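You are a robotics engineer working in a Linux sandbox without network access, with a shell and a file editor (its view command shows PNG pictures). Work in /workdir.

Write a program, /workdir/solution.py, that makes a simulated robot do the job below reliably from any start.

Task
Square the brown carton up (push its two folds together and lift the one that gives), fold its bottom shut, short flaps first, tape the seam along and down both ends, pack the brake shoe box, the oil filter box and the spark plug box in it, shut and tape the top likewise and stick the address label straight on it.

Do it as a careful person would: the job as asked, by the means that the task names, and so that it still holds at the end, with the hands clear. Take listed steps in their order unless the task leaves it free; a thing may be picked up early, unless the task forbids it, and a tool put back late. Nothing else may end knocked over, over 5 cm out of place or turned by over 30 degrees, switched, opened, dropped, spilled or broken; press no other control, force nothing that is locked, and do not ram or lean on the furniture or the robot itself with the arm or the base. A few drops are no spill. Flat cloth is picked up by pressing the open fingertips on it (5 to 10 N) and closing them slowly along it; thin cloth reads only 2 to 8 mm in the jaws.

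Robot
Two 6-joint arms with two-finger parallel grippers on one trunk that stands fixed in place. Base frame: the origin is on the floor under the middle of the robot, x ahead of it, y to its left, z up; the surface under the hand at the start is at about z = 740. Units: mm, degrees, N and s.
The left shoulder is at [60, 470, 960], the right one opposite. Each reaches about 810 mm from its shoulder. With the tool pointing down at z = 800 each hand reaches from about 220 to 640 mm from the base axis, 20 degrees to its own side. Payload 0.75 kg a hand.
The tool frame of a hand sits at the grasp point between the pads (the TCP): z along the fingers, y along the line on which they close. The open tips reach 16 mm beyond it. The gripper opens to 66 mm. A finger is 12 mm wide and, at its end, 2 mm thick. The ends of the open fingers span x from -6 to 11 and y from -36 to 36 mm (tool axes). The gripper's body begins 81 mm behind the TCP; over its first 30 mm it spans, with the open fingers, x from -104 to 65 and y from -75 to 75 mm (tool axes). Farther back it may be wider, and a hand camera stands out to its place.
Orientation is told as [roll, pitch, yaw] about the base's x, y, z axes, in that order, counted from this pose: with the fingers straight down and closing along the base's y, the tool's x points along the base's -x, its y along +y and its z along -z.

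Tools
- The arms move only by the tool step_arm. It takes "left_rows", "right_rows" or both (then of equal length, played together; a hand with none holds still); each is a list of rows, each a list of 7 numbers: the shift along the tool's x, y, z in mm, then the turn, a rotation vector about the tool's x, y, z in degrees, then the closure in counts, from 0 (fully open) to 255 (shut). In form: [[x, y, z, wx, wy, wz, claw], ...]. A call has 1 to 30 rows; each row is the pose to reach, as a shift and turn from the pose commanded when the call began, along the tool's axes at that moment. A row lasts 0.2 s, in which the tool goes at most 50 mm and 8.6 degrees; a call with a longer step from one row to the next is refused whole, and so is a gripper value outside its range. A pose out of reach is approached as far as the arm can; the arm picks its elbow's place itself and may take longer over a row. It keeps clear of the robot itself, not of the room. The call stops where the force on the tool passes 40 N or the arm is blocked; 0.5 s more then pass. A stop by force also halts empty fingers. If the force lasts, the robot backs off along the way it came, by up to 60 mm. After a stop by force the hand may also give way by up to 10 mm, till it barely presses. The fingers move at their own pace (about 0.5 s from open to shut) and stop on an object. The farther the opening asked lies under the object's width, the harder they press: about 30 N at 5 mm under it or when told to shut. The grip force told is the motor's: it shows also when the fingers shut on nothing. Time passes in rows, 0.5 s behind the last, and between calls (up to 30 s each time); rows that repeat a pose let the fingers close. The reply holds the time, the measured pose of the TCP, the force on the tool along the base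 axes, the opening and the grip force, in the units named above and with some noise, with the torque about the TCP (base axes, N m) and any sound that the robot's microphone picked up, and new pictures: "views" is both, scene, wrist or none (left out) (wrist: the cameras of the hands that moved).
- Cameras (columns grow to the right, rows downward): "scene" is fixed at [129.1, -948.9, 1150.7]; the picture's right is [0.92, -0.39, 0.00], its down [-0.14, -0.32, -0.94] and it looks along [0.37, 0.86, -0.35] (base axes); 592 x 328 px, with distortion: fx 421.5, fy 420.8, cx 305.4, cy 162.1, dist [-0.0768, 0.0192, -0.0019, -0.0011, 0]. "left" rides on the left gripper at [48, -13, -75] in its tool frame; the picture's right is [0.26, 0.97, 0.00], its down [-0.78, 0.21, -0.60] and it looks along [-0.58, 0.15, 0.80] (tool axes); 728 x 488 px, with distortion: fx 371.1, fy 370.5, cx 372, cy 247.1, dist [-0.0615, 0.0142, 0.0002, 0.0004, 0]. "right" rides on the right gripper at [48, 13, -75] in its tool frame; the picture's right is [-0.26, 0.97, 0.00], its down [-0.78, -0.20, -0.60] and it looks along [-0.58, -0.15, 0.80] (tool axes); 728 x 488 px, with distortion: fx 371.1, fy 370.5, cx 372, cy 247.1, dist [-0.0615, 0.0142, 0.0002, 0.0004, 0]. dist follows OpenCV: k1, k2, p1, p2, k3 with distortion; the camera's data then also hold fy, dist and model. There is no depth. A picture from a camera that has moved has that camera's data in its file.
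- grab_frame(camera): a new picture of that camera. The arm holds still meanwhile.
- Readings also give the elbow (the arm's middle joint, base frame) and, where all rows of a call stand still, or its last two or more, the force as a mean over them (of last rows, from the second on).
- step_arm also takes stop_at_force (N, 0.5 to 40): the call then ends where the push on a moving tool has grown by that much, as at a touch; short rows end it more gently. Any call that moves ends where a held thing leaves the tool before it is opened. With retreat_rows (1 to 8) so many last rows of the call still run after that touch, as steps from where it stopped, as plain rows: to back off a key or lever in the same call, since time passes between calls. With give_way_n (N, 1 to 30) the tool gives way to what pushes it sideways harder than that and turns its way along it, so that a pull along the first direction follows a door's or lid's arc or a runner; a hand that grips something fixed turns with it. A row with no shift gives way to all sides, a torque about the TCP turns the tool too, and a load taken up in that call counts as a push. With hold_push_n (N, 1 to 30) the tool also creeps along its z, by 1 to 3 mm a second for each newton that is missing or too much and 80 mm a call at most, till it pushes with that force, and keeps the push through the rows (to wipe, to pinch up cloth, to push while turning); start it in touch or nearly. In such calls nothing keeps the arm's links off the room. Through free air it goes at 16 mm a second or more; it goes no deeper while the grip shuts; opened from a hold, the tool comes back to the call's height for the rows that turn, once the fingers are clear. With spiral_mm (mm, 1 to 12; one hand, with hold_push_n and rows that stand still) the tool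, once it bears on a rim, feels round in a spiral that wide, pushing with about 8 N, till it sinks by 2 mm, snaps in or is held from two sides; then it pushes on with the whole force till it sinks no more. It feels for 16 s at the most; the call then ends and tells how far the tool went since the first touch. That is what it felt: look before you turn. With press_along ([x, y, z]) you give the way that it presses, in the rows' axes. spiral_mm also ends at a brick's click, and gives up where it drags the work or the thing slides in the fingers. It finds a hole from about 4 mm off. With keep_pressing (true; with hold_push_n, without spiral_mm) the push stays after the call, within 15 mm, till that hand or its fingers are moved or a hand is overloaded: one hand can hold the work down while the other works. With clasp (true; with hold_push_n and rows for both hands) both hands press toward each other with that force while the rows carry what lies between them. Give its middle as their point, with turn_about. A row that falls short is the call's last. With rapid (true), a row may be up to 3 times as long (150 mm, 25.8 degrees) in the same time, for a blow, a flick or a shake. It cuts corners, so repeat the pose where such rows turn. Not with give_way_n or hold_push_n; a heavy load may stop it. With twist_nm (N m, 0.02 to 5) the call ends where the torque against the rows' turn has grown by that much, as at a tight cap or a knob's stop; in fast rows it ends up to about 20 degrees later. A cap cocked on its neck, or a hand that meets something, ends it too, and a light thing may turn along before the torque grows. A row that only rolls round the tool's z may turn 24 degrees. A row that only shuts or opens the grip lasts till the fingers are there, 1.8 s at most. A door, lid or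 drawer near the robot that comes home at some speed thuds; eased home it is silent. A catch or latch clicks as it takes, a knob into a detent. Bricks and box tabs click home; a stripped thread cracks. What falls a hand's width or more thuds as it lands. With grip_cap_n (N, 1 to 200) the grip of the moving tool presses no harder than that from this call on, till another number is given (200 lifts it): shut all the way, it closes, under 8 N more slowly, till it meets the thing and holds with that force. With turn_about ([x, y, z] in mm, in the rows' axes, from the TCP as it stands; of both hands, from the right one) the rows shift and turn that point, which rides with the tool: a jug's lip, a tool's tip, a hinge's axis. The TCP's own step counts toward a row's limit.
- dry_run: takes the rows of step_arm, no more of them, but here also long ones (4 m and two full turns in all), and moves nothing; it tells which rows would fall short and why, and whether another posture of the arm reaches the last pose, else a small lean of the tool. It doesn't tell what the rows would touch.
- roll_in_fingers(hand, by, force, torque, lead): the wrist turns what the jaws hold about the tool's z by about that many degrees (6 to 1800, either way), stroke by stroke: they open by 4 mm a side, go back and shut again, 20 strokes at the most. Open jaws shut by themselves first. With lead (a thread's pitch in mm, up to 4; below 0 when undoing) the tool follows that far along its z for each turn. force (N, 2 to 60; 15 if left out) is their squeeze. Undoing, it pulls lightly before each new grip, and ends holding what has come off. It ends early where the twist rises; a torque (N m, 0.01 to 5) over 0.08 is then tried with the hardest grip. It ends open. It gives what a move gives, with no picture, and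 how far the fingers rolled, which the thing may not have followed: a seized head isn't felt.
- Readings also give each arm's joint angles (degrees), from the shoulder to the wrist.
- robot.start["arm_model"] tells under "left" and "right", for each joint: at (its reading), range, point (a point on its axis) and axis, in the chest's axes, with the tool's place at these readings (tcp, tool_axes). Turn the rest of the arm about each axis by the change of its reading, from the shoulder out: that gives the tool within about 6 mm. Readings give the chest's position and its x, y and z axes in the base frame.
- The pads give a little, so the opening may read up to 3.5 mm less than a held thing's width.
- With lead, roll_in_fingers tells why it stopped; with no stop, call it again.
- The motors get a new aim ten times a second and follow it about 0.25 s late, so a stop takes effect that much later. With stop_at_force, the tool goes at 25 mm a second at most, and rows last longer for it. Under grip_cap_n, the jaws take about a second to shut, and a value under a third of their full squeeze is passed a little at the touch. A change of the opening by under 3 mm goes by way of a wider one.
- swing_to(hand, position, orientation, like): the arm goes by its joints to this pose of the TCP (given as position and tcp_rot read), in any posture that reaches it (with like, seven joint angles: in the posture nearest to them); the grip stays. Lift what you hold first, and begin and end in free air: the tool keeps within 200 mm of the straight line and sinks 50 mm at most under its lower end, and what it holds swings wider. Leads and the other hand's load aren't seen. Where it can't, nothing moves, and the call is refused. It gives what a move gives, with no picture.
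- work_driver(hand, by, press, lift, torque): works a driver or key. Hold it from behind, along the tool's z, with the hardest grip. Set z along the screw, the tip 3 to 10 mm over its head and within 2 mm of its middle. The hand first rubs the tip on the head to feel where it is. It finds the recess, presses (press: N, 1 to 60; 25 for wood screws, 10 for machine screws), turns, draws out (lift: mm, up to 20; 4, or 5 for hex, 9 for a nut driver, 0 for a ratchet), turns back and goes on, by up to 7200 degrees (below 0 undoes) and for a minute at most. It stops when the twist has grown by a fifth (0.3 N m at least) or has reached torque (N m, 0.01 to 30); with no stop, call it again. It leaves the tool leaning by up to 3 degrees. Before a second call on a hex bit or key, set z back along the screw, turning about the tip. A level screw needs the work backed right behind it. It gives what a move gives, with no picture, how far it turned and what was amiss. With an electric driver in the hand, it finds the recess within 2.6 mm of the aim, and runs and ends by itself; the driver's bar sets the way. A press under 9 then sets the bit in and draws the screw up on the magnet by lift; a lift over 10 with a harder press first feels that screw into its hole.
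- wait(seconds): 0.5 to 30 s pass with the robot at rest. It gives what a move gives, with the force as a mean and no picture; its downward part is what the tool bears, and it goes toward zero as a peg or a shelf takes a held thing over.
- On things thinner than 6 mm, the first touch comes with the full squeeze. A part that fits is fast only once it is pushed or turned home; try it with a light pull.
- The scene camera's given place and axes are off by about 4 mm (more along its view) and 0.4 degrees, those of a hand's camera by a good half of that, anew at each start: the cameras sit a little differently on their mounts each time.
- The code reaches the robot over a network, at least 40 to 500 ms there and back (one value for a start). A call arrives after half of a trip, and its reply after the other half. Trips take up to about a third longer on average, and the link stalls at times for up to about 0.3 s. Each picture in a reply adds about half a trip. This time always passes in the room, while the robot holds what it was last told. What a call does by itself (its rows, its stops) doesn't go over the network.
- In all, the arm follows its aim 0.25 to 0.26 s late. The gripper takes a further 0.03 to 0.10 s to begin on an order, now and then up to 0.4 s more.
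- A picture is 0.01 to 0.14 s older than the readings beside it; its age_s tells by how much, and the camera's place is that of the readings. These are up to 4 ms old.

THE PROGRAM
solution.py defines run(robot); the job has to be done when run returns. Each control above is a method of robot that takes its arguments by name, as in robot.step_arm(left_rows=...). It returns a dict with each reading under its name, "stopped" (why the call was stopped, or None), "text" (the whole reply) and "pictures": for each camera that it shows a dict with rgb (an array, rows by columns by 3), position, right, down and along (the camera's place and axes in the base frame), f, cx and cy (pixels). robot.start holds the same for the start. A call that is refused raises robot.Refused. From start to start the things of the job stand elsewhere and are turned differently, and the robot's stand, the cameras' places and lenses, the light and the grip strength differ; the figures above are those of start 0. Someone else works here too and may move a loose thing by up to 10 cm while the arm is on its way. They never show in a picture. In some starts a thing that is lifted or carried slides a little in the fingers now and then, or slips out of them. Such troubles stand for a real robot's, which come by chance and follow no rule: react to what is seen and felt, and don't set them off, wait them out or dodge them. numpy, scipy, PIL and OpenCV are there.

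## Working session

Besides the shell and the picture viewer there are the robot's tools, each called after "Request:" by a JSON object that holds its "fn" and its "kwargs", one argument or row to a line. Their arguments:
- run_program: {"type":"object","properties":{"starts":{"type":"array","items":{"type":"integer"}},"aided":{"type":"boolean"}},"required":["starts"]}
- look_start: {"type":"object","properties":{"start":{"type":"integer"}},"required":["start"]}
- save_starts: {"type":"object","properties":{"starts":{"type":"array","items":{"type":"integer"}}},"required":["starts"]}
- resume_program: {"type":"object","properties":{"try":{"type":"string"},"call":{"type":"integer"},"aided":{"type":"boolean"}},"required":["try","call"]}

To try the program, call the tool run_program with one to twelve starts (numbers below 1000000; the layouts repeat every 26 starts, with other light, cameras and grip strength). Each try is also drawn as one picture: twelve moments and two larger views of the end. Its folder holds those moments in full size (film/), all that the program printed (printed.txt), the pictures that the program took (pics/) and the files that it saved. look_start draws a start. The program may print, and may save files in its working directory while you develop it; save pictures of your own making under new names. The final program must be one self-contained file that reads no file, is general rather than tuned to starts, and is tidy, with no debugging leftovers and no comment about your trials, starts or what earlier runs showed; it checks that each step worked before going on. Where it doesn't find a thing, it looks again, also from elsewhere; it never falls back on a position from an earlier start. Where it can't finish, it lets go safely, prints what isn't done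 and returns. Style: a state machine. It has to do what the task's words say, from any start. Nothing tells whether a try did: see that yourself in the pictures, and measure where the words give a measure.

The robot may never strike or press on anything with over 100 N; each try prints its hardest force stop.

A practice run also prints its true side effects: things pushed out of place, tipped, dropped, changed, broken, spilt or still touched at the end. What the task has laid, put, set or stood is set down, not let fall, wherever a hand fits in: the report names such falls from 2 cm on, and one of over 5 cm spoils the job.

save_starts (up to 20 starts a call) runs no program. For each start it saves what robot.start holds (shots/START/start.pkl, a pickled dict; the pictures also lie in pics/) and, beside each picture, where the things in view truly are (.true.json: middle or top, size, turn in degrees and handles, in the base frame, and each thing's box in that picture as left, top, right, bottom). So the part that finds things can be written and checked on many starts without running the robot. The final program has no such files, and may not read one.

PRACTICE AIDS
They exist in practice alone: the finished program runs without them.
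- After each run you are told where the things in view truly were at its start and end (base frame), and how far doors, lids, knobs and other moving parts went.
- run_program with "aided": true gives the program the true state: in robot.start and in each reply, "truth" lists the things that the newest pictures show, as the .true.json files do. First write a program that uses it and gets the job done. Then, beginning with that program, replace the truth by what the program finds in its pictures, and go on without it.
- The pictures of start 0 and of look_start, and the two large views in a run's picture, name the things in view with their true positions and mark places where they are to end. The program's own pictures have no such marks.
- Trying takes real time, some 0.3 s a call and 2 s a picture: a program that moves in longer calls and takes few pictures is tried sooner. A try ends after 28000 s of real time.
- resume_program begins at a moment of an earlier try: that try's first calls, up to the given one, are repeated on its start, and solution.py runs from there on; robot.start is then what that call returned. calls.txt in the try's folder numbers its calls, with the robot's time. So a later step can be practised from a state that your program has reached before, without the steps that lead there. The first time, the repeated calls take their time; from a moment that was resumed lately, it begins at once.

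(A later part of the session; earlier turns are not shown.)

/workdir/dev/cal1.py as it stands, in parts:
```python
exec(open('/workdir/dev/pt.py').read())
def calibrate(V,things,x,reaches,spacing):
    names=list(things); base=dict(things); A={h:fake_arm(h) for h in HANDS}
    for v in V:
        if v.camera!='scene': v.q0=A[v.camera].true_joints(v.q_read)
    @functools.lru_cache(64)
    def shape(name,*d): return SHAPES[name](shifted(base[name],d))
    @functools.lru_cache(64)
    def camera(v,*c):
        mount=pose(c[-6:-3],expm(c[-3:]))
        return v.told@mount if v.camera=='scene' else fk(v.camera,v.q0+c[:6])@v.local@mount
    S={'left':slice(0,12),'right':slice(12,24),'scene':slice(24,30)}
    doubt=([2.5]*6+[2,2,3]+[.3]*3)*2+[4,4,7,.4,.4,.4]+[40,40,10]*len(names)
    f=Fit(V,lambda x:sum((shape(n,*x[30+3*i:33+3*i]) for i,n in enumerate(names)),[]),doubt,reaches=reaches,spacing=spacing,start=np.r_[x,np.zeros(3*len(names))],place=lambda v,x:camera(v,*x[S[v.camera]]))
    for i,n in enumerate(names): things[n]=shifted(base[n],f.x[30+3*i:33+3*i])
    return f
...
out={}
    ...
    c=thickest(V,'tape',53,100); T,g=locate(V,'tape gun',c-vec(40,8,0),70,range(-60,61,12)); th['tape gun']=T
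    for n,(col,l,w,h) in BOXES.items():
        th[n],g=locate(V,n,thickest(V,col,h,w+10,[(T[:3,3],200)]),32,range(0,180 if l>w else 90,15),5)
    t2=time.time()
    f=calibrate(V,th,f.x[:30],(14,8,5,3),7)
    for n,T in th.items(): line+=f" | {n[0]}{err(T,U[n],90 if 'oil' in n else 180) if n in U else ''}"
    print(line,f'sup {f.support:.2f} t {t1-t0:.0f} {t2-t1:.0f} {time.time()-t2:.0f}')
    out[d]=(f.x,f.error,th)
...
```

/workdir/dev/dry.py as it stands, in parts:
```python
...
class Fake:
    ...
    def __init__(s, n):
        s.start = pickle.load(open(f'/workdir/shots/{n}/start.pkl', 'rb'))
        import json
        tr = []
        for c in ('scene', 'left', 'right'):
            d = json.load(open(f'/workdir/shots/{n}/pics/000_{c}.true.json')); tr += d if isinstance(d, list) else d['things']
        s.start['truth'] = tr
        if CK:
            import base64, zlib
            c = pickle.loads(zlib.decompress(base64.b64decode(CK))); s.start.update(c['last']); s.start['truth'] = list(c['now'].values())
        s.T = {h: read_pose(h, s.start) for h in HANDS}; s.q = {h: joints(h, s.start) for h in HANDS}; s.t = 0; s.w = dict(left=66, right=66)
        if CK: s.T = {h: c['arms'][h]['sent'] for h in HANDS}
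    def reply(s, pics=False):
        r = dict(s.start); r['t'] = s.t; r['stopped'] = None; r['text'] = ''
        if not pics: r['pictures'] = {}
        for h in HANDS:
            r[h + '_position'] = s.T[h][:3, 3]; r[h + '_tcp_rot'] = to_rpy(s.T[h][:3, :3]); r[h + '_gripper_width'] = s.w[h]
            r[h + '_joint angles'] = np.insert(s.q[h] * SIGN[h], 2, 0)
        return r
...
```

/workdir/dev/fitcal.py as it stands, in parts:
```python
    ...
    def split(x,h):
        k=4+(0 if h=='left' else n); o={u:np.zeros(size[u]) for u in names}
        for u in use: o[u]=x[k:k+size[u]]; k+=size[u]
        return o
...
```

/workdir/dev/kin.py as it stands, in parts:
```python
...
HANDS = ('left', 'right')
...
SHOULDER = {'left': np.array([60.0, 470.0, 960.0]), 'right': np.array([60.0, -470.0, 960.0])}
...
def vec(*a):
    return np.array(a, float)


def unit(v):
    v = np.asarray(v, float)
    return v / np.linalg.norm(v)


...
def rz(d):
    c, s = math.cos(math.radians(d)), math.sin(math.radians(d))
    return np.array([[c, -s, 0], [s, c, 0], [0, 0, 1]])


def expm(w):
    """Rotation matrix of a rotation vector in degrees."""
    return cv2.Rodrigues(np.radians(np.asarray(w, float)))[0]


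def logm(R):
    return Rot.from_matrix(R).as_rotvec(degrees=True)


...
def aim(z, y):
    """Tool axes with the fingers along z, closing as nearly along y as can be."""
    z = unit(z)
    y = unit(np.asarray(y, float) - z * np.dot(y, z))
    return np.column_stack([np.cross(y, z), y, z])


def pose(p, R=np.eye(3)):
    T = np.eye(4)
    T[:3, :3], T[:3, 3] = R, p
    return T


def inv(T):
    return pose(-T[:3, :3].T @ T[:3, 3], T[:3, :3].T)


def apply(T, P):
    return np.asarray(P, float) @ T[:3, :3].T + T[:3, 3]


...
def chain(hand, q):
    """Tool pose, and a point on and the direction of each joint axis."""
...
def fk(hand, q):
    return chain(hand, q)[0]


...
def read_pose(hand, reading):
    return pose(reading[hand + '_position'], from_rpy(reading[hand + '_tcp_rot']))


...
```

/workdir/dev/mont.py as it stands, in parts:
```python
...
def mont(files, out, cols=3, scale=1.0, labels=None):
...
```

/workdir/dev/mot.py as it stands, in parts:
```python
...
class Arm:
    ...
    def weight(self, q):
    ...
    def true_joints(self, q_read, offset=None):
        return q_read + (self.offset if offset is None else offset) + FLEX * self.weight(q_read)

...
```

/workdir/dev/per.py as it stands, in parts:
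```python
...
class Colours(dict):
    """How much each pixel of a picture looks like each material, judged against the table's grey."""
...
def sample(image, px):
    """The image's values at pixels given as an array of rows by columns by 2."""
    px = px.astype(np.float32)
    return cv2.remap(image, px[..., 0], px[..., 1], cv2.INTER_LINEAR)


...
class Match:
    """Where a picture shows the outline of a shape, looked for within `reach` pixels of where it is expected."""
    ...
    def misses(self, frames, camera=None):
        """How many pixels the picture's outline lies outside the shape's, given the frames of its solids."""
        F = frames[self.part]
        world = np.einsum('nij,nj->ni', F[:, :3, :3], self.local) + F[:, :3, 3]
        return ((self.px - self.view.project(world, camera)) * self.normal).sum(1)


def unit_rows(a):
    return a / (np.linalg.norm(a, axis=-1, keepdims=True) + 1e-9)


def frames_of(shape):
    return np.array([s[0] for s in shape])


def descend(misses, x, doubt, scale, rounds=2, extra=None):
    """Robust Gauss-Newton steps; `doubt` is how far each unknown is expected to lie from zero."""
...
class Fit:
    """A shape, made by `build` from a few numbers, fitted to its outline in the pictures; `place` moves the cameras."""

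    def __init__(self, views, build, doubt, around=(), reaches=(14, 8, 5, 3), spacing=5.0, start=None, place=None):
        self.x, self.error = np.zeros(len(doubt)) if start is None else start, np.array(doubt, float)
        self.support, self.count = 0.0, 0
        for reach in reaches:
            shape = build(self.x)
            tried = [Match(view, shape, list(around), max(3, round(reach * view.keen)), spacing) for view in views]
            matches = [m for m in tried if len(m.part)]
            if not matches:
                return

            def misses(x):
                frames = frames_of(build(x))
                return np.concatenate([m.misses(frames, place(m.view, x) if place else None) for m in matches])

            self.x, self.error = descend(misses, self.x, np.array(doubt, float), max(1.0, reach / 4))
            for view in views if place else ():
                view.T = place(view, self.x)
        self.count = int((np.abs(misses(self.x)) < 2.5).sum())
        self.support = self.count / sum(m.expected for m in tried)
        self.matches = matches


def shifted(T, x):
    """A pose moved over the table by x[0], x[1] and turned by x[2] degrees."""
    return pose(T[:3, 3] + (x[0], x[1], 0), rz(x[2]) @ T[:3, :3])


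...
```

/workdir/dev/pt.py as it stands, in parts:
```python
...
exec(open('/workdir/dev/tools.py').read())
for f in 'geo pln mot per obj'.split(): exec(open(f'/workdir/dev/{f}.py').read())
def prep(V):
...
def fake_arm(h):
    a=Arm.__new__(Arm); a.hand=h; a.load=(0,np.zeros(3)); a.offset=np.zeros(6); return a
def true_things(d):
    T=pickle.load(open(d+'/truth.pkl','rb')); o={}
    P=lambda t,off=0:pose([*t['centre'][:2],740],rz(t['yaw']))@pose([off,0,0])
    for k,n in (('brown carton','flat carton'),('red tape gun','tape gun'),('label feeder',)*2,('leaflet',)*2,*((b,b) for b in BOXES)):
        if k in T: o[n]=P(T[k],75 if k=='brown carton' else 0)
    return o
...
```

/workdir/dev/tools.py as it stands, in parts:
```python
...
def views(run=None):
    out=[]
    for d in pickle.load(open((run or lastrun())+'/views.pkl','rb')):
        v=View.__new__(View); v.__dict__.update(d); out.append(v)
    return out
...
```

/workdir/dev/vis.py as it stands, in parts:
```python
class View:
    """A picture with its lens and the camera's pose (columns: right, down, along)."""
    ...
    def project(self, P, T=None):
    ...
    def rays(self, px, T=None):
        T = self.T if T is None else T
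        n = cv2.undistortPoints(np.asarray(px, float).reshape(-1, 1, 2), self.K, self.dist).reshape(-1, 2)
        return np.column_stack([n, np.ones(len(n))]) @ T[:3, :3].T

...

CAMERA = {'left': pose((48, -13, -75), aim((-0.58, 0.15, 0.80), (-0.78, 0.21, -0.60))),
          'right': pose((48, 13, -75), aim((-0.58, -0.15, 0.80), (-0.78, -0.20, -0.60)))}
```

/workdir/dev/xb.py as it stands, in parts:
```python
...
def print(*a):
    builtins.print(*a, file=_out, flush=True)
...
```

View /workdir/view/a.png

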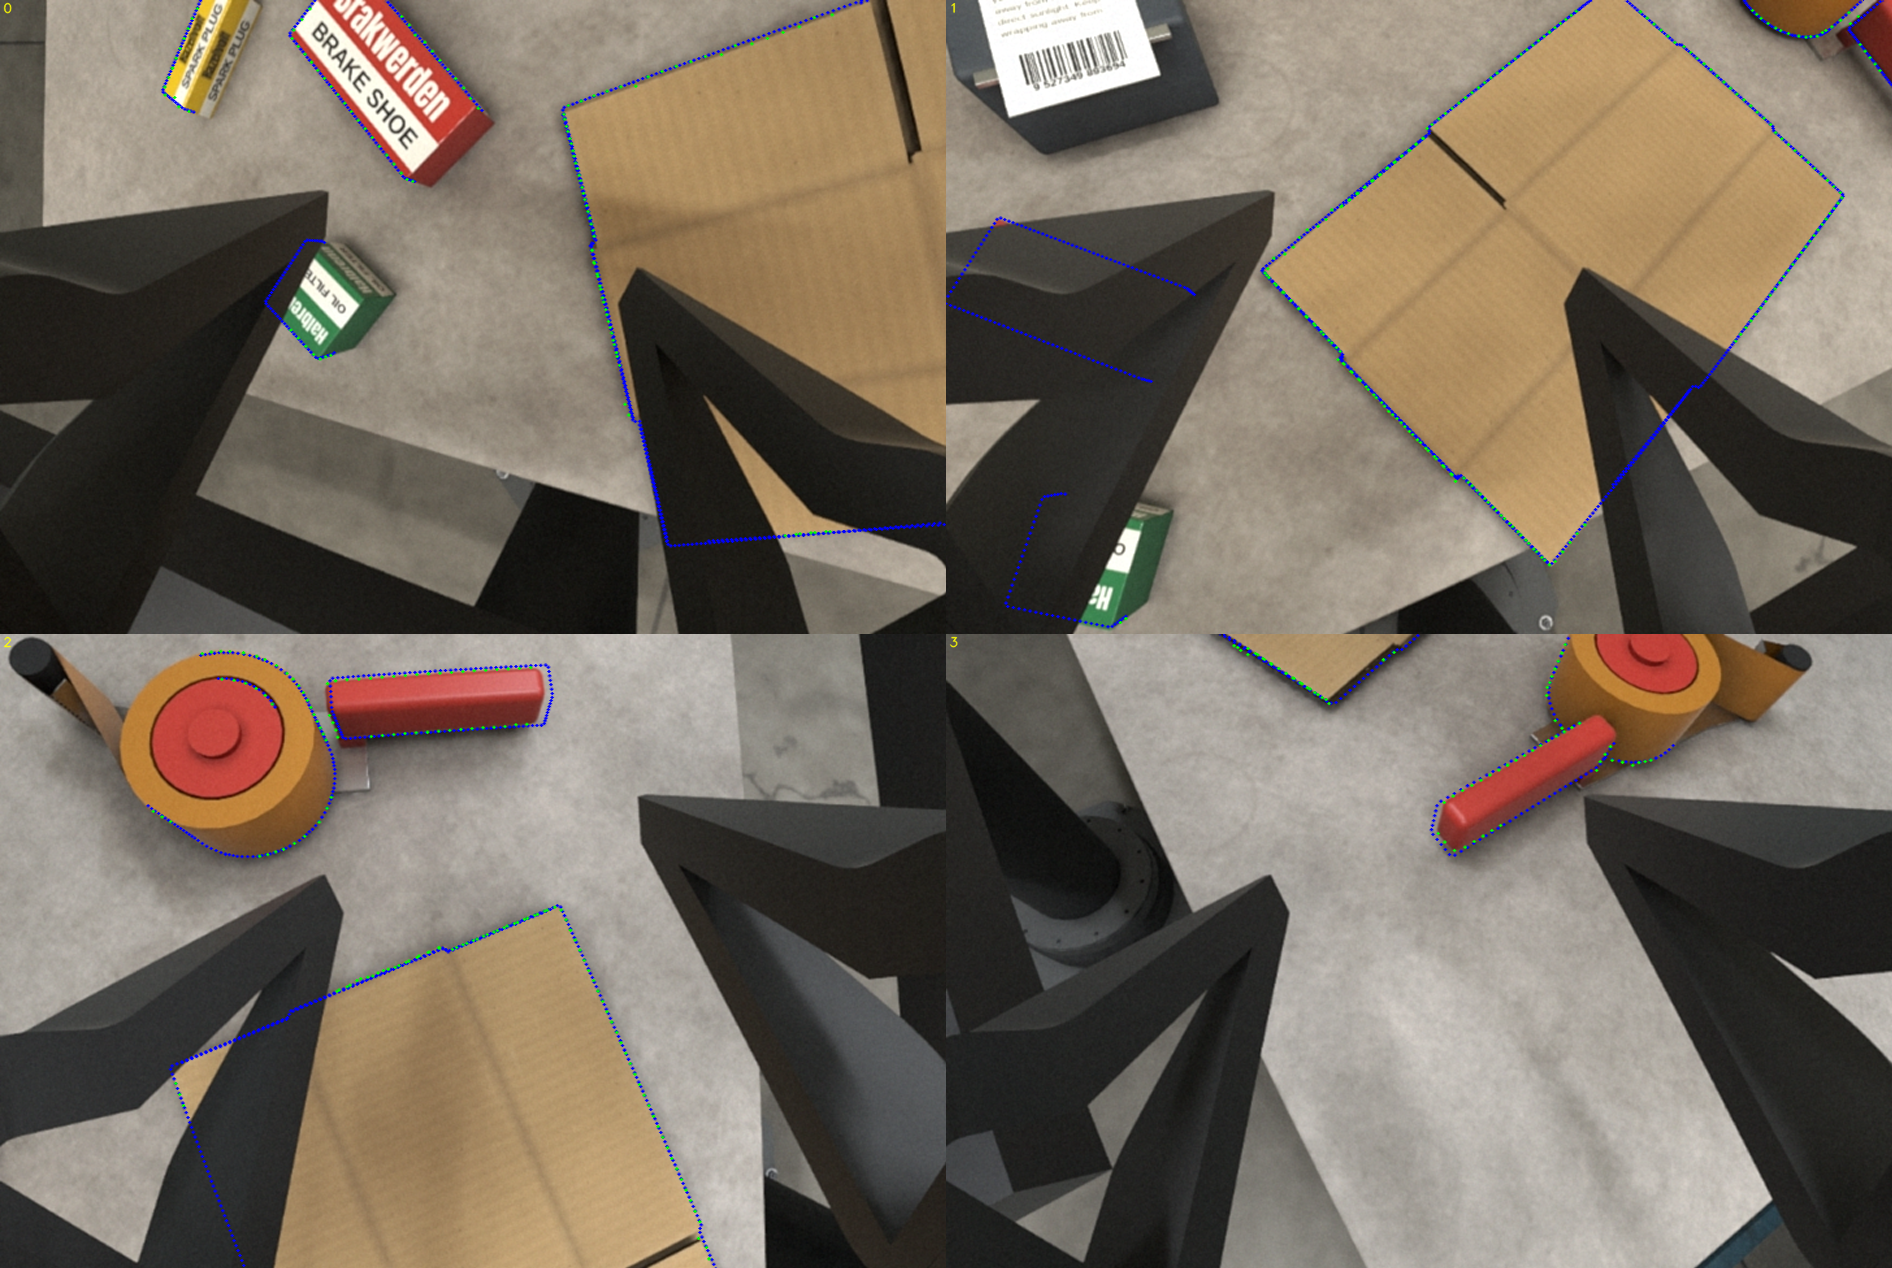

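```bash
cd /workdir/dev; python3 - <<'E'
s=open('cal1.py').read()
open('cal0.py','w').write(s[:s.index('out={}')].replace("+[40,40,10]*len(names)","+sum((list(DOUBT.get(n,(40,40,10))) for n in names),[])")+"DOUBT={}\n")
E
cat > cal2.py <<'E'
exec(open('/workdir/dev/cal0.py').read())
import collections
C=pickle.load(open('/tmp/cal.pkl','rb')); R=collections.defaultdict(list); out={}
for d,(x,e,th) in C.items():
    V=views(d); prep(V); U=true_things(d); th={n:U[n] for n in th}
    for n in th: DOUBT[n]=(.3,.3,.3)
    DOUBT['tape gun']=(.3,.3,.3)
    x=x[:30]; calibrate(V,dict(th),x,(),7) if 0 else None
    th0={n:T for n,T in th.items() if n!='tape gun'}
    f=calibrate(V,dict(th0),x,(3,),7); f=calibrate(V,dict(th0),f.x[:30],(14,8,5,3),6); out[d]=(f.x[:30],[v.T for v in V])
    print(d[-7:],f'{f.support:.2f}',f.x[:30].round(1).tolist())
    for n,T in th.items():
        sh=SHAPES[n](T)
        for v in V[:12]:
            m=Match(v,sh,[],7,3)
            if not len(m.part): continue
            F=frames_of(sh); r=m.misses(F); W=np.einsum('nij,nj->ni',F[m.part,:3,:3],m.local)+F[m.part,:3,3]
            mm=r*((W-v.T[:3,3])@v.T[:3,2])/371; L=apply(inv(T),W)
            for p,l,loc,a in zip(m.part,L,m.local,mm):
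                S=sh[p][1]; on=np.flatnonzero(np.abs(S.normals@loc-S.levels)<1e-3)
                nn=[(inv(T)@sh[p][0])[:3,:3]@S.normals[i] for i in on]
                key=''.join(sorted(('+' if v_[np.abs(v_).argmax()]>0 else '-')+'xyz'[np.abs(v_).argmax()] for v_ in nn))
                R[n[:5],int(p),key].append(a)
pickle.dump(out,open('/tmp/caltrue.pkl','wb'))
print('; '.join(f'{k[0]}{k[1]}{k[2]} {np.median(a):.1f}~{np.percentile(a,75)-np.percentile(a,25):.1f}({len(a)})' for k,a in sorted(R.items()) if len(a)>70))
E
python3 cal2.py
```

```text
start20 0.92 [-0.1, 0.8, -0.3, 1.7, 1.5, -1.4, 2.0, -1.3, -3.7, -0.0, 0.2, 0.0, 0.4, 0.2, 0.5, -1.2, -0.3, 0.6, 0.6, 3.2, -1.5, -0.1, -0.2, -0.1, -0.3, 1.0, 3.4, -0.0, 0.1, -0.3]
brake0+y+z -0.9~0.5(149); brake0+z-y 0.5~0.4(74); flat 0-x-z 0.1~0.5(145); flat 1+z-y 0.8~0.8(146); flat 2+y+z -1.2~2.0(245); flat 2+y-z -0.2~1.7(83); flat 2-x-z -0.2~0.8(115); flat 6+x+z 0.4~0.7(124); flat 7+x+z 0.4~0.4(104); flat 7+z-y -0.2~0.6(314); flat 8+x+z -0.2~1.3(87); flat 8+y+z 0.2~0.4(312); flat 9+z-x 0.5~0.8(81); flat 9-x-z 0.5~0.4(102); flat 10+z-y 0.5~0.6(108); flat 11+y+z -0.3~0.4(131); flat 11-x-z -0.2~0.4(73); tape 2+y-z 1.3~0.6(77); tape 2+z-y -2.1~1.6(92)
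```

```bash
cd /workdir/dev; python3 cal1.py >/dev/null; sed -i 's/if len(a)>70/if len(a)>400/' cal2.py; python3 cal2.py
```

```text
_start0 0.79 [0.9, 0.9, -0.9, -1.2, 2.5, -0.8, -2.3, -0.7, -2.3, 0.1, 0.1, 0.1, 0.4, -0.5, 0.8, -0.4, -1.1, 1.1, 0.1, -1.2, 0.2, -0.4, 0.1, 0.1, 1.2, 1.4, -9.0, -0.2, -0.1, 0.3]
_start1 0.91 [-1.0, 0.4, 0.0, 2.8, 0.1, 0.9, -2.0, -2.0, -0.3, -0.6, -0.1, 0.0, 0.0, -0.8, 1.6, 0.2, -1.1, 0.9, 1.0, -1.3, -3.7, -0.0, 0.1, 0.0, -1.8, -0.9, 1.6, 0.1, 0.1, 0.0]
start10 0.89 [1.1, -0.6, 1.5, -3.8, -1.3, 0.6, -1.9, -1.4, -1.0, -0.2, 0.1, 0.1, 0.6, 0.0, 0.6, -1.8, -0.4, 1.4, 1.6, -0.3, 6.9, -0.3, -0.1, -0.1, 0.1, -0.2, 2.3, 0.1, 0.1, -0.2]
start12 0.57 [-1.3, -0.4, 0.9, 3.0, -1.4, -0.2, 0.7, -1.9, 2.8, 0.2, 0.4, 0.3, -1.1, 0.8, -0.5, 1.8, 2.6, 4.1, -0.4, 3.1, -0.4, 0.1, -0.0, 0.0, 3.0, 1.2, -9.9, 0.2, 0.2, -0.1]
start13 0.61 [-1.1, 0.5, 0.1, 3.3, 0.2, 0.8, 1.0, 0.9, -1.4, -0.1, 0.2, 0.1, 0.2, 0.8, -0.4, -1.7, 1.1, 1.7, -0.9, -0.1, -1.0, 0.1, -0.0, 0.0, 0.4, -0.3, 5.5, 0.0, 0.1, -0.1]
start17 0.93 [-0.5, 0.1, 0.6, 1.4, -0.0, 1.9, 1.5, -1.6, -4.8, -0.4, -0.0, 0.0, -0.3, -0.1, 0.4, -0.2, 1.1, 2.6, -0.1, 0.4, -6.7, -0.1, -0.2, -0.1, 1.7, -1.5, 6.1, -0.1, 0.2, -0.2]
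_start2 0.81 [1.3, -0.0, 0.7, -2.3, 1.3, -1.2, 0.2, 0.9, -1.6, -0.1, 0.1, 0.1, 0.0, -0.2, 0.8, -1.1, 0.4, 0.2, 1.2, 0.4, -2.5, -0.0, -0.2, -0.2, -0.3, 0.8, 1.7, -0.2, 0.1, -0.1]
start20 0.92 [-0.1, 0.8, -0.3, 1.7, 1.5, -1.4, 2.0, -1.3, -3.7, -0.0, 0.2, 0.0, 0.4, 0.2, 0.5, -1.2, -0.3, 0.6, 0.6, 3.2, -1.5, -0.1, -0.2, -0.1, -0.3, 1.0, 3.4, -0.0, 0.1, -0.3]
start21 0.88 [0.4, -0.3, 0.9, -0.6, 0.2, -1.4, 0.7, 0.5, 0.9, -0.2, 0.1, 0.1, -0.1, -0.7, 1.4, 1.4, -1.5, 5.2, 2.5, 1.0, -3.9, 0.2, -0.2, -0.1, 0.7, -1.1, 7.3, -0.0, 0.1, 0.1]
start22 0.68 [-1.3, -1.4, 1.9, 2.4, -1.7, 4.0, 7.1, -2.4, 0.1, 0.2, -0.4, -0.4, 0.4, -1.9, 2.0, 1.4, -2.2, 1.1, 3.8, -2.2, 6.6, 0.1, -0.1, -0.2, -0.2, 1.5, -6.7, -0.2, 0.1, 0.2]
_start5 0.93 [0.9, -0.5, 0.6, -2.0, 1.4, 1.0, -1.1, -1.1, -4.8, -0.5, 0.3, 0.3, -1.2, -0.0, 0.2, 3.0, 1.2, -0.7, 2.1, 0.9, -1.8, 0.1, -0.1, -0.2, -0.6, 0.7, -5.9, -0.1, -0.1, -0.2]
_start6 0.93 [-0.5, 0.4, 0.2, 1.9, 0.2, -5.2, 0.8, 1.7, -0.9, -0.3, -0.1, -0.2, 0.3, -0.1, 0.7, -1.1, -0.1, -3.6, -2.3, -0.6, 0.7, -0.2, -0.2, -0.1, 3.2, -1.3, 5.8, -0.4, 0.4, -0.1]
brake0+y+z -0.1~1.0(1205); brake0+z-x -0.3~1.3(554); brake0+z-y -0.1~1.5(895); flat 0+z-x 0.7~1.2(499); flat 0-x-z 0.2~1.4(1111); flat 1+z-y -0.0~1.4(1634); flat 1-x-z -0.2~1.9(683); flat 1-y-z -0.6~2.4(633); flat 2+y+z -0.1~1.6(2182); flat 2+y-z -0.2~2.1(1173); flat 2-x-z -0.7~1.5(862); flat 6+x+z 0.3~1.1(1232); flat 7+x+z -0.1~1.3(742); flat 7+z-y 0.2~1.0(2323); flat 8+x+z 0.0~1.3(941); flat 8+y+z -0.5~1.1(2660); flat 8+y-z -0.0~0.5(658); flat 9+z-x 0.3~0.8(929); flat 9-x-z 0.6~0.9(562); flat 10+z-x 0.2~0.8(454); flat 10+z-y 0.2~0.9(805); flat 11+y+z 0.0~0.9(1439); flat 11+z-x -0.2~1.0(643); flat 11-x-z -0.4~1.0(466); oil f0+y+z -0.1~0.8(436); spark0+y+z -0.1~0.9(930); spark0+z-y -0.7~1.3(831); tape 0+y-z 1.0~2.3(495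); tape 2+y-z 0.8~1.5(632); tape 2+z-y -2.1~2.6(608)
```

```bash
cd /workdir/dev; cat > /tmp/m.py <<'E'
exec(open('/workdir/dev/pt.py').read())
A=[]
for n in range(28):
    S=pickle.load(open(f'/workdir/shots/{n}/start.pkl','rb'))
    for h in HANDS:
        v=View(S['pictures'][h]); im=v.rgb.max(-1).astype(np.float32)
        if h=='right': im=cv2.remap(im,*np.meshgrid(np.float32(2*v.K[0,2]-np.arange(728)),np.float32(np.arange(488))),cv2.INTER_LINEAR)
        A.append(im)
        if n<3: print(v.K[[0,1,0,1],[0,1,2,2]],(inv(read_pose(h,S))@v.T)[:3].round(3).tolist(),S[h+'_gripper_width'])
m=np.median(A,0); im=np.clip(m*1.6,0,255).astype(np.uint8)
o=[]
for x0,y0 in ((180,110),(460,180)):
    c=cv2.cvtColor(cv2.resize(im[y0:y0+120,x0:x0+100],None,fx=6,fy=6,interpolation=cv2.INTER_CUBIC),cv2.COLOR_GRAY2BGR)
    for k in range(0,120,10):
        cv2.line(c,(k*6+3,0),(k*6+3,720),(0,160,0)); cv2.line(c,(0,k*6+3),(600,k*6+3),(0,160,0)); cv2.putText(c,str(x0+k),(k*6+5,715),0,.4,(0,0,255)); cv2.putText(c,str(y0+k),(2,k*6+14),0,.4,(0,0,255))
    o.append(c)
mont(o,'/workdir/view/a.png',2,1)
v=View(S['pictures']['left']); T=read_pose('left',S)
print(v.project(apply(T,[(8.5,-35,15),(-1.5,-33,15),(8.5,35,15),(-1.5,33,15)])))
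E
python3 /tmp/m.py
```

```text
[371.1 370.5 372.  247.1] [[0.255, -0.776, -0.577, 47.964], [0.967, 0.205, 0.152, -12.14], [0.0, -0.597, 0.802, -75.249]] 66.1
[371.1 370.5 372.  247.1] [[-0.257, -0.775, -0.578, 47.619], [0.967, -0.206, -0.153, 13.259], [-0.0, -0.598, 0.802, -74.794]] 66.1
[371.1 370.5 372.  247.1] [[0.256, -0.774, -0.579, 48.11], [0.967, 0.205, 0.153, -12.275], [0.0, -0.599, 0.801, -75.127]] 65.9
[371.1 370.5 372.  247.1] [[-0.257, -0.774, -0.579, 48.163], [0.966, -0.207, -0.152, 12.881], [-0.002, -0.598, 0.801, -74.81]] 65.9
[371.1 370.5 372.  247.1] [[0.258, -0.776, -0.575, 47.568], [0.966, 0.206, 0.154, -11.528], [-0.001, -0.596, 0.803, -75.53]] 66.1
[371.1 370.5 372.  247.1] [[-0.255, -0.776, -0.577, 47.697], [0.967, -0.205, -0.15, 13.27], [-0.002, -0.596, 0.803, -74.26]] 66.1
[[242.3 135.1]
 [247.5 172.4]
 [499.3 198.3]
 [477.7 225.7]]
```

View /workdir/view/a.png

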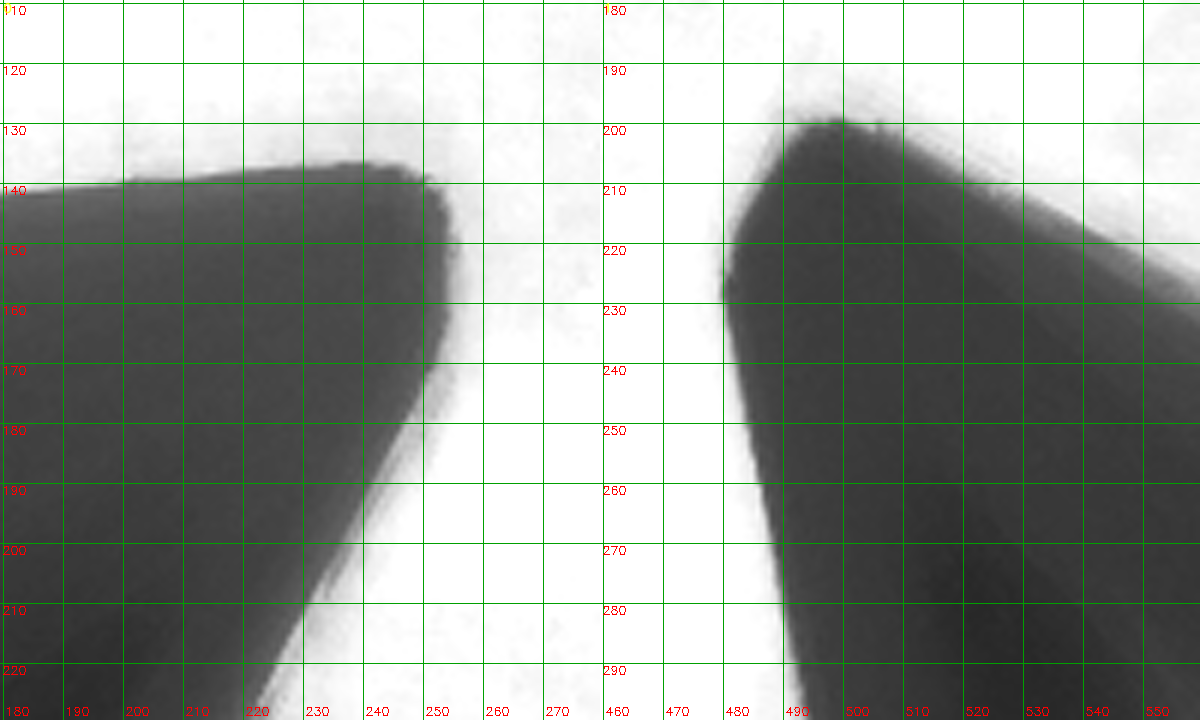

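```bash
cd /workdir/dev; cat > cal.py <<'E'


# The edges of the open fingertips as the left hand's camera sees them, in tool axes; the right hand's are mirrored.
TIP_EDGES = np.array(TIPS_PLACEHOLDER)


def camera_shift(hand, views):
    """How far a hand's camera sits from its nominal place, judged by where it sees the open fingertips."""
    image = np.log(np.max([view.colours.light for view in views], 0) + 0.05)
    corners, view, shift = TIP_EDGES * (1, 1 if hand == 'left' else -1, 1), views[0], np.zeros(3)
    starts, ends = corners[:, :-1].reshape(-1, 3), corners[:, 1:].reshape(-1, 3)
    points = starts + np.linspace(0.25, 0.75, 7)[:, None, None] * (ends - starts)
    for reach in (18, 10, 5, 4):
        T = pose(shift) @ CAMERA[hand]
        px, steps = view.project(points, T), np.arange(-reach, reach + 1)
        normal = unit_rows((px[-1] - px[0])[:, ::-1] * (1, -1))
        line = px[:, :, None] + steps[:, None] * normal[:, None]
        slope = np.abs(np.gradient(sample(image, line.reshape(-1, len(steps), 2)), axis=1)) ** 4
        seen = px + (slope @ steps / slope.sum(1)).reshape(7, -1, 1) * normal
        shift, _ = descend(lambda x: ((seen - view.project(points, pose(x) @ CAMERA[hand])) * normal).sum(-1).ravel(),
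                           shift, vec(5, 5, 5), reach / 4)
    return shift
E
cat > /tmp/m.py <<'E'
exec(open('/workdir/dev/pt.py').read())
np.set_printoptions(precision=2)
RUNS={d:views(d) for d in sorted(glob.glob('/workdir/runs/051_*'))}
M=np.diag([1,-1,1,1.]); F=np.diag([-1,1,1,1.])
Ls=np.array([[v.local if v.camera=='left' else M@v.local@F for v in V[:12]] for V in RUNS.values()])
print('mean local',Ls.mean((0,1))[:3].round(4).tolist(),'\nwithin',Ls[:,:6,:3,3].std(1).mean(0),'between',Ls[:,:6,:3,3].mean(1).std(0))
u,_,vt=np.linalg.svd(Ls.mean((0,1))[:3,:3]); L=pose(Ls.mean((0,1))[:3,3],u@vt); CAMERA={'left':L,'right':M@L@F}
v=RUNS[list(RUNS)[0]][0]
def back(px,top):
    d=v.rays([px],L)[0]; n,c=(vec(1,0,.295),8.5+.295*15) if top else (vec(1,0,-.363),-1.5-.363*15)
    return L[:3,3]+d*(c-n@L[:3,3])/(n@d)
TIPS_PLACEHOLDER=[[back((180,142),1),back((255,135),1),back((253.5,166),0),back((221,229),0)],[back((559,229),1),back((493.5,196),1),back((479.5,225),0),back((493,299),0)]]
print(np.array(TIPS_PLACEHOLDER).round(1).tolist())
exec(open('/workdir/dev/cal.py').read())
S=[]
for n in range(28):
    s=pickle.load(open(f'/workdir/shots/{n}/start.pkl','rb'))
    for h in HANDS:
        w=View(s['pictures'][h]); w.colours=Colours(w.rgb); S.append(camera_shift(h,[w])*(1,1 if h=='left' else -1,1))
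print('shots median',np.median(S,0),'mean',np.mean(S,0),'sd',np.std(S,0))
C=pickle.load(open('/tmp/caltrue.pkl','rb')); D=[]
for d,V in RUNS.items():
    prep(V); n=int(d.split('start')[1]); t=d[-7:]
    for i,h in enumerate(HANDS):
        s=camera_shift(h,V[6*i:6*i+6]); m=C[d][0][12*i+6:12*i+12]; b=(V[6*i].local@pose(m[:3]))[:3,3]-CAMERA[h][:3,3]
        t+=f' | {s.round(1)} {(S[2*n+i]*(1,1-2*i,1)-s).round(1)} ba {(b-s).round(1)}'; D.append((b-s)*(1,1-2*i,1))
    print(t)
print(np.median(D,0))
E
python3 /tmp/m.py
```

```text
mean local [[0.256, -0.7759, -0.5766, 47.6248], [0.9667, 0.2057, 0.1524, -12.5451], [0.0003, -0.5964, 0.8027, -75.0136]] 
within [0.4  0.45 0.33] between [0.13 0.2  0.19]
[[[16.9, -38.9, -13.5], [6.9, -33.7, 20.3], [-0.6, -32.8, 17.4], [-8.0, -34.6, -3.0]], [[15.9, 37.0, -10.2], [8.4, 32.7, 15.5], [-1.4, 32.8, 15.3], [-9.4, 34.8, -6.9]]]
shots median [-0.39  0.04  0.14] mean [-0.22 -0.16  0.13] sd [2.15 1.41 2.63]
_start0 | [-0.9 -1.3  3.2] [ 0.  -0.  -0.1] ba [ 1.8 -1.4 -5.3] | [-1.7  0.2  0.9] [-0.   0.   0.1] ba [ 1.4 -0.2 -0.3]
_start1 | [-1.1 -2.6  2.8] [ 0.  -0.1 -0.1] ba [ 2.1  1.  -2.1] | [ 1.7  1.3 -1.8] [-0.   0.   0.2] ba [ 0.7  0.5 -0.2]
start10 | [-0.4 -1.1  1.5] [ 0.   0.  -0.1] ba [ 1.9 -1.1 -1.2] | [-4.7 -1.4  7.1] [ 0.  0. -0.] ba [ 0.4  1.7 -0.2]
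start12 | [-2.8  0.8 -0.2] [-0.   0.1 -0.1] ba [ 2.5 -0.5  3.4] | [-3.  -1.5  3. ] [-0.  -0.   0.1] ba [ 0.5 -0.  -5.1]
start13 | [ 2.4  2.  -2.4] [ 0.1 -0.2 -0.3] ba [-1.5 -0.7  1.2] | [ 0.6 -0.3  1.9] [-0.   0.   0.2] ba [ 0.3 -0.5 -2.3]
start17 | [ 2.1  0.5 -2.2] [-0.   0.   0.1] ba [ 2.7 -0.  -0.4] | [ 2.7  0.1 -4.8] [-0.   0.1  0.1] ba [ 0.9  0.7 -0.2]
_start2 | [-0.7  0.8 -0.3] [-0.   0.   0.2] ba [ 1.  -0.8 -2.7] | [ 0.2  1.5 -1.6] [-0.  -0.   0.2] ba [ 0.4 -0.6 -1. ]
start20 | [2.5 0.3 0.8] [ 0.  -0.   0.1] ba [ 1.5  1.9 -3. ] | [-2.6 -0.6 -1. ] [ 0.1  0.2 -0.4] ba [ 1.   1.1 -1.7]
start21 | [-2.   1.6  1.5] [0.  0.  0.1] ba [ 2.1 -0.3 -1. ] | [ 1.5  1.5 -2.4] [ 0.  -0.   0.1] ba [-0.4  1.6 -1.2]
start22 | [ 4.5 -0.2 -4.8] [0.  0.  0.1] ba [-0.6  5.8  6.3] | [0.4 2.3 1. ] [ 0.  0. -0.] ba [-3.5 -0.6  5.9]
_start5 | [ 1.3 -0.7 -4.5] [ 0. -0.  0.] ba [ 1.8 -0.6  0.9] | [-0.1  1.8 -0.3] [-0.1  0.   0.3] ba [-0.8  0.2 -1.6]
_start6 | [-2.  -0.3 -0.1] [ 0.  -0.1 -0.1] ba [ 1.3  1.2 -2.3] | [-0.2 -3.3  2. ] [-0.  -0.   0.1] ba [ 0.3  0.3 -1.2]
[ 0.94 -0.28 -1.1 ]
```

```bash
cd /workdir/dev; python3 - <<'E'
import numpy as np
T=np.array([[[16.9,-38.9,-13.5],[6.9,-33.7,20.3],[-0.6,-32.8,17.4],[-8.0,-34.6,-3.0]],[[15.9,37.0,-10.2],[8.4,32.7,15.5],[-1.4,32.8,15.3],[-9.4,34.8,-6.9]]])+(0.5,0,-0.4)
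f=lambda a:'['+', '.join('(%.1f, %.1f, %.1f)'%tuple(p) for p in a)+']'
s=open('cal.py').read().replace('TIPS_PLACEHOLDER','['+f(T[0])+',\n                      '+f(T[1])+']'); open('cal.py','w').write(s)
s=open('vis.py').read(); s=s[:s.index('CAMERA =')]+'''
CAMERA = {hand: pose((47.6, -12.5 * side, -75), aim((-0.5766, 0.1524 * side, 0.8027), (-0.7759, 0.2057 * side, -0.5964)))
          for hand, side in zip(HANDS, (1, -1))}
'''
open('vis.py','w').write(s)
s=open('pt.py').read().replace("per obj'","per obj cal'"); open('pt.py','w').write(s)
for fn in ('cal0.py','cal1.py'):
    s=open(fn).read()
    s=s.replace("    @functools.lru_cache(64)\n    def shape","    base0={h:pose(camera_shift(h,[v for v in V if v.camera==h]))@CAMERA[h] for h in HANDS}\n    @functools.lru_cache(64)\n    def shape")
    s=s.replace("@v.local@mount","@(base0[v.camera] if not os.environ.get('LOC') else base0[v.camera]@inv(CAMERA[v.camera])@v.local)@mount").replace("[2,2,3]","[.4,.4,.4]")
    s=s.replace("f'sup {f.support:.2f}","f'sup {f.support:.2f} mad {np.median(np.abs(np.concatenate([m.misses(frames_of(sum((SHAPES[n](T) for n,T in th.items()),[]))) for m in f.matches]))):.3f}").replace("(14,8,5,3),7)","(20,12,8,5,3,3),7)").replace(""" t {t1-t0:.0f} {t2-t1:.0f} {time.time()-t2:.0f}""","")
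    s=s.replace("    for n,(col,l,w,h) in BOXES","    if os.environ.get('NOGUN'): del th['tape gun']\n    for n,(col,l,w,h) in BOXES")
    open(fn,'w').write(s)
E
export OMP_NUM_THREADS=1 NOGUN=1; (LOC=1 python3 cal1.py | awk '{print $1,$(NF-2),$NF}' | tr '\n' ';' > /tmp/o1) & sleep 5; python3 cal1.py | sed 's/c0.\{16\}//'; wait; cat /tmp/o1
```

```text
_start0  | f  6.3  5.2  0.4 | b  1.3  4.6  0.6 | o  2.7  3.5  0.6 | s  0.5  3.0  1.1 sup 0.94 mad 0.488
_start1  | f  0.9  2.1 -0.2 | b  0.7  2.7 -0.0 | o -0.7  1.7  0.4 | s  0.2  2.1 -0.5 sup 0.92 mad 0.439
start10  | f  2.4 -2.3 -0.2 | b  2.1 -2.1 -0.4 | o  1.6 -2.4  0.2 | s  1.5 -1.8  1.0 sup 0.90 mad 0.331
start12  | f -1.8 -0.5 -1.0 | b  4.2  0.2 -1.0 | o  4.6 -0.9 -0.8 | s  3.0  2.0 -0.9 sup 0.91 mad 0.341
start13  | f -4.4 -1.5 -0.1 | b -2.5 -0.7 -0.5 | o -1.6  0.6 -0.6 | s -3.4 -1.0  0.4 sup 0.89 mad 0.378
start17  | f -3.8 -0.8 -0.5 | b -2.4 -0.4 -0.3 | o -1.4  0.2 -0.1 | s -3.0 -0.1 -0.6 sup 0.94 mad 0.386
_start2  | f -5.3  0.1  0.3 | b -8.1  0.5 -0.0 | o -9.0 -1.0  2.4 | s -6.6  0.2 -0.2 sup 0.91 mad 0.493
start20  | f -2.4  2.2  0.9 | b -4.6  3.3  0.1 | o -6.1  2.3  0.5 | s -5.9  3.3  0.4 sup 0.93 mad 0.423
start21  | f  5.6  4.9  0.7 | b  1.5  3.8  0.4 | o  1.7  4.4  0.1 | s  2.9  4.2  0.3 sup 0.91 mad 0.346
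start22  | f  8.5  4.4  0.4 | b  4.7  4.5  0.3 | o  5.8  5.0  0.5 | s  7.1  3.9 -0.0 sup 0.93 mad 0.630
_start5  | f -0.5  0.3  0.1 | b -2.0  0.4  0.2 | o -2.2 -0.3  0.3 | s -1.3 -0.2 -0.5 sup 0.93 mad 0.391
_start6  | f -1.0  1.8  0.2 | b -2.2  1.5  0.4 | o -3.5  1.2  1.6 | s -2.1  1.3  0.4 sup 0.95 mad 0.396
_start0 0.93 0.531;_start1 0.92 0.439;start10 0.90 0.324;start12 0.89 0.431;start13 0.89 0.352;start17 0.94 0.364;_start2 0.92 0.427;start20 0.95 0.363;start21 0.92 0.356;start22 0.94 0.449;_start5 0.93 0.414;_start6 0.95 0.386;
```

```bash
cd /workdir/dev; cat > cal3.py <<'E'
exec(open('/workdir/dev/cal0.py').read())
np.set_printoptions(precision=1)
C=pickle.load(open('/tmp/cal.pkl','rb')); DATA={}
for d,(x,e,th) in C.items():
    V=views(d); prep(V); U=true_things(d); th=dict(th)
    f=calibrate(V,th,x[:30],(0.1,),7) if 0 else None
    A={h:fake_arm(h) for h in HANDS}; base0={h:pose(camera_shift(h,[v for v in V if v.camera==h]))@CAMERA[h] for h in HANDS}
    sh=sum((SHAPES[n](T) for n,T in th.items()),[]); M=[]; prev={}
    for v in V[:12]:
        h=v.camera; c=x[12*(h=='right'):][:12]; v.q0=A[h].true_joints(v.q_read); v.tau=A[h].weight(v.q_read)
        v.dir=np.sign(v.q_read-prev.get(h,vec(0,-20,115,0,80,0) if h=='right' else v.q_read)); prev[h]=v.q_read
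        v.T=fk(h,v.q0+c[:6])@base0[h]@pose(c[6:9],expm(c[9:])); m=Match(v,sh,[],4,6)
        v.colours=v.free=v.rgb=v.robot=None
        M.append((v.__dict__,m.part,m.local,m.normal,m.px))
    DATA[d]=(M,base0,U,th,x)
pickle.dump(DATA,open('/tmp/data.pkl','wb'))
E
cat > cal4.py <<'E'
exec(open('/workdir/dev/pt.py').read())
DATA=pickle.load(open('/tmp/data.pkl','rb'))
SIG=dict(off=[3]*6,cam=[.4]*3+[.3]*3,base=[4]*3,tilt=[.5,.5],flex=[.01,.2,.2,.5,.5,.5],lash=[.4]*6,dirl=[.3]*6,scale=[1.]*6,link=[2,2,2],glob=[8,8,1],z=[3])
def run(use,fixed=True,show=()):
    res=[]
    for d,(M,base0,U,th,x0) in DATA.items():
        ms=[]
        for vd,part,local,normal,px in M:
            m=Match.__new__(Match); m.view=View.__new__(View); m.view.__dict__=vd; m.part,m.local,m.normal,m.px=part,local,normal,px; ms.append(m)
        idx={}; doubt=[]
        for h in HANDS:
            for u in use:
                if u in('glob','z') and h=='right': idx[h,u]=idx['left',u]; continue
                idx[h,u]=slice(len(doubt),len(doubt)+len(SIG[u])); doubt+=SIG[u]
        n=len(doubt); doubt+=([.3,.3,.3] if fixed else [30,30,5])*len(th)
        U2={k:(U[k] if abs(logm(U[k][:3,:3]@th[k][:3,:3].T)[2])<20 else pose(U[k][:3,3],rz(90*round(logm(th[k][:3,:3]@U[k][:3,:3].T)[2]/90))@U[k][:3,:3])) for k in th}
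        @functools.lru_cache(64)
        def fr(k,*dd): return frames_of(SHAPES[k](shifted(U2[k],dd)))
        def misses(x):
            F=np.concatenate([fr(k,*x[n+3*i:n+3*i+3]) for i,k in enumerate(th)]); out=[]
            for m in ms:
                v=m.view; h=v.camera; g=lambda u:x[idx[h,u]] if u in use else np.zeros(len(SIG[u]))
                q=v.q0+g('off')+g('flex')*v.tau+g('lash')*np.tanh(v.tau/.03)+g('dirl')*v.dir+g('scale')*(v.q0-vec(0,30,80,0,70,0))/100
                T,P,A=chain(h,q); S=pose(SHOULDER[h])
                if 'link' in use: T=pose(g('link')@[unit(P[2]-P[1]),A[3],A[5]])@T
                if 'base' in use or 'tilt' in use: T=S@pose(g('base'),expm([*g('tilt'),0]))@inv(S)@T
                if 'glob' in use or 'z' in use: T=pose([*g('glob')[:2],g('z')[0]],rz(g('glob')[2]))@T
                out.append(m.misses(F,T@base0[h]@pose(g('cam')[:3],expm(g('cam')[3:]))))
            return np.concatenate(out)
        x=np.zeros(len(doubt)); doubt=np.array(doubt,float)
        for sc in (40,10,3,1,1): x,e=descend(misses,x,doubt,sc,1)
        r=misses(x); res.append(np.median(np.abs(r)))
        if show: print('   ',d[-7:],*[f'{u} {x[idx[h,u]]}' for u in show for h in HANDS[:1 if u in('glob','z') else 2]],'' if fixed else x[n:].reshape(-1,3)[:2,:2].ravel())
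    print(use,'fixed' if fixed else 'free',(np.array(res)*100).round(),round(np.mean(res),3),flush=True)
if __name__=='__main__':
  for a in sys.argv[1:]:
    a,*s=a.split(':'); run(['off','cam']+[u for u in a.split(',') if u and u!='free'],'free' not in a,s)
E
export OMP_NUM_THREADS=1; python3 cal3.py; (python3 cal4.py , base,tilt flex lash > /tmp/o1 &  python3 cal4.py free glob:glob dirl scale link; wait; cat /tmp/o1)
```

```text
Traceback (most recent call last):
  File "/workdir/dev/cal3.py", line 14, in <module>
    M.append((v.__dict__,m.part,m.local,m.normal,m.px))
                                ^^^^^^^
AttributeError: 'Match' object has no attribute 'local'
Traceback (most recent call last):
  File "/workdir/dev/cal4.py", line 2, in <module>
    DATA=pickle.load(open('/tmp/data.pkl','rb'))
                     ~~~~^^^^^^^^^^^^^^^^^^^^^^
FileNotFoundError: [Errno 2] No such file or directory: '/tmp/data.pkl'
Traceback (most recent call last):
  File "/workdir/dev/cal4.py", line 2, in <module>
    DATA=pickle.load(open('/tmp/data.pkl','rb'))
                     ~~~~^^^^^^^^^^^^^^^^^^^^^^
FileNotFoundError: [Errno 2] No such file or directory: '/tmp/data.pkl'
```

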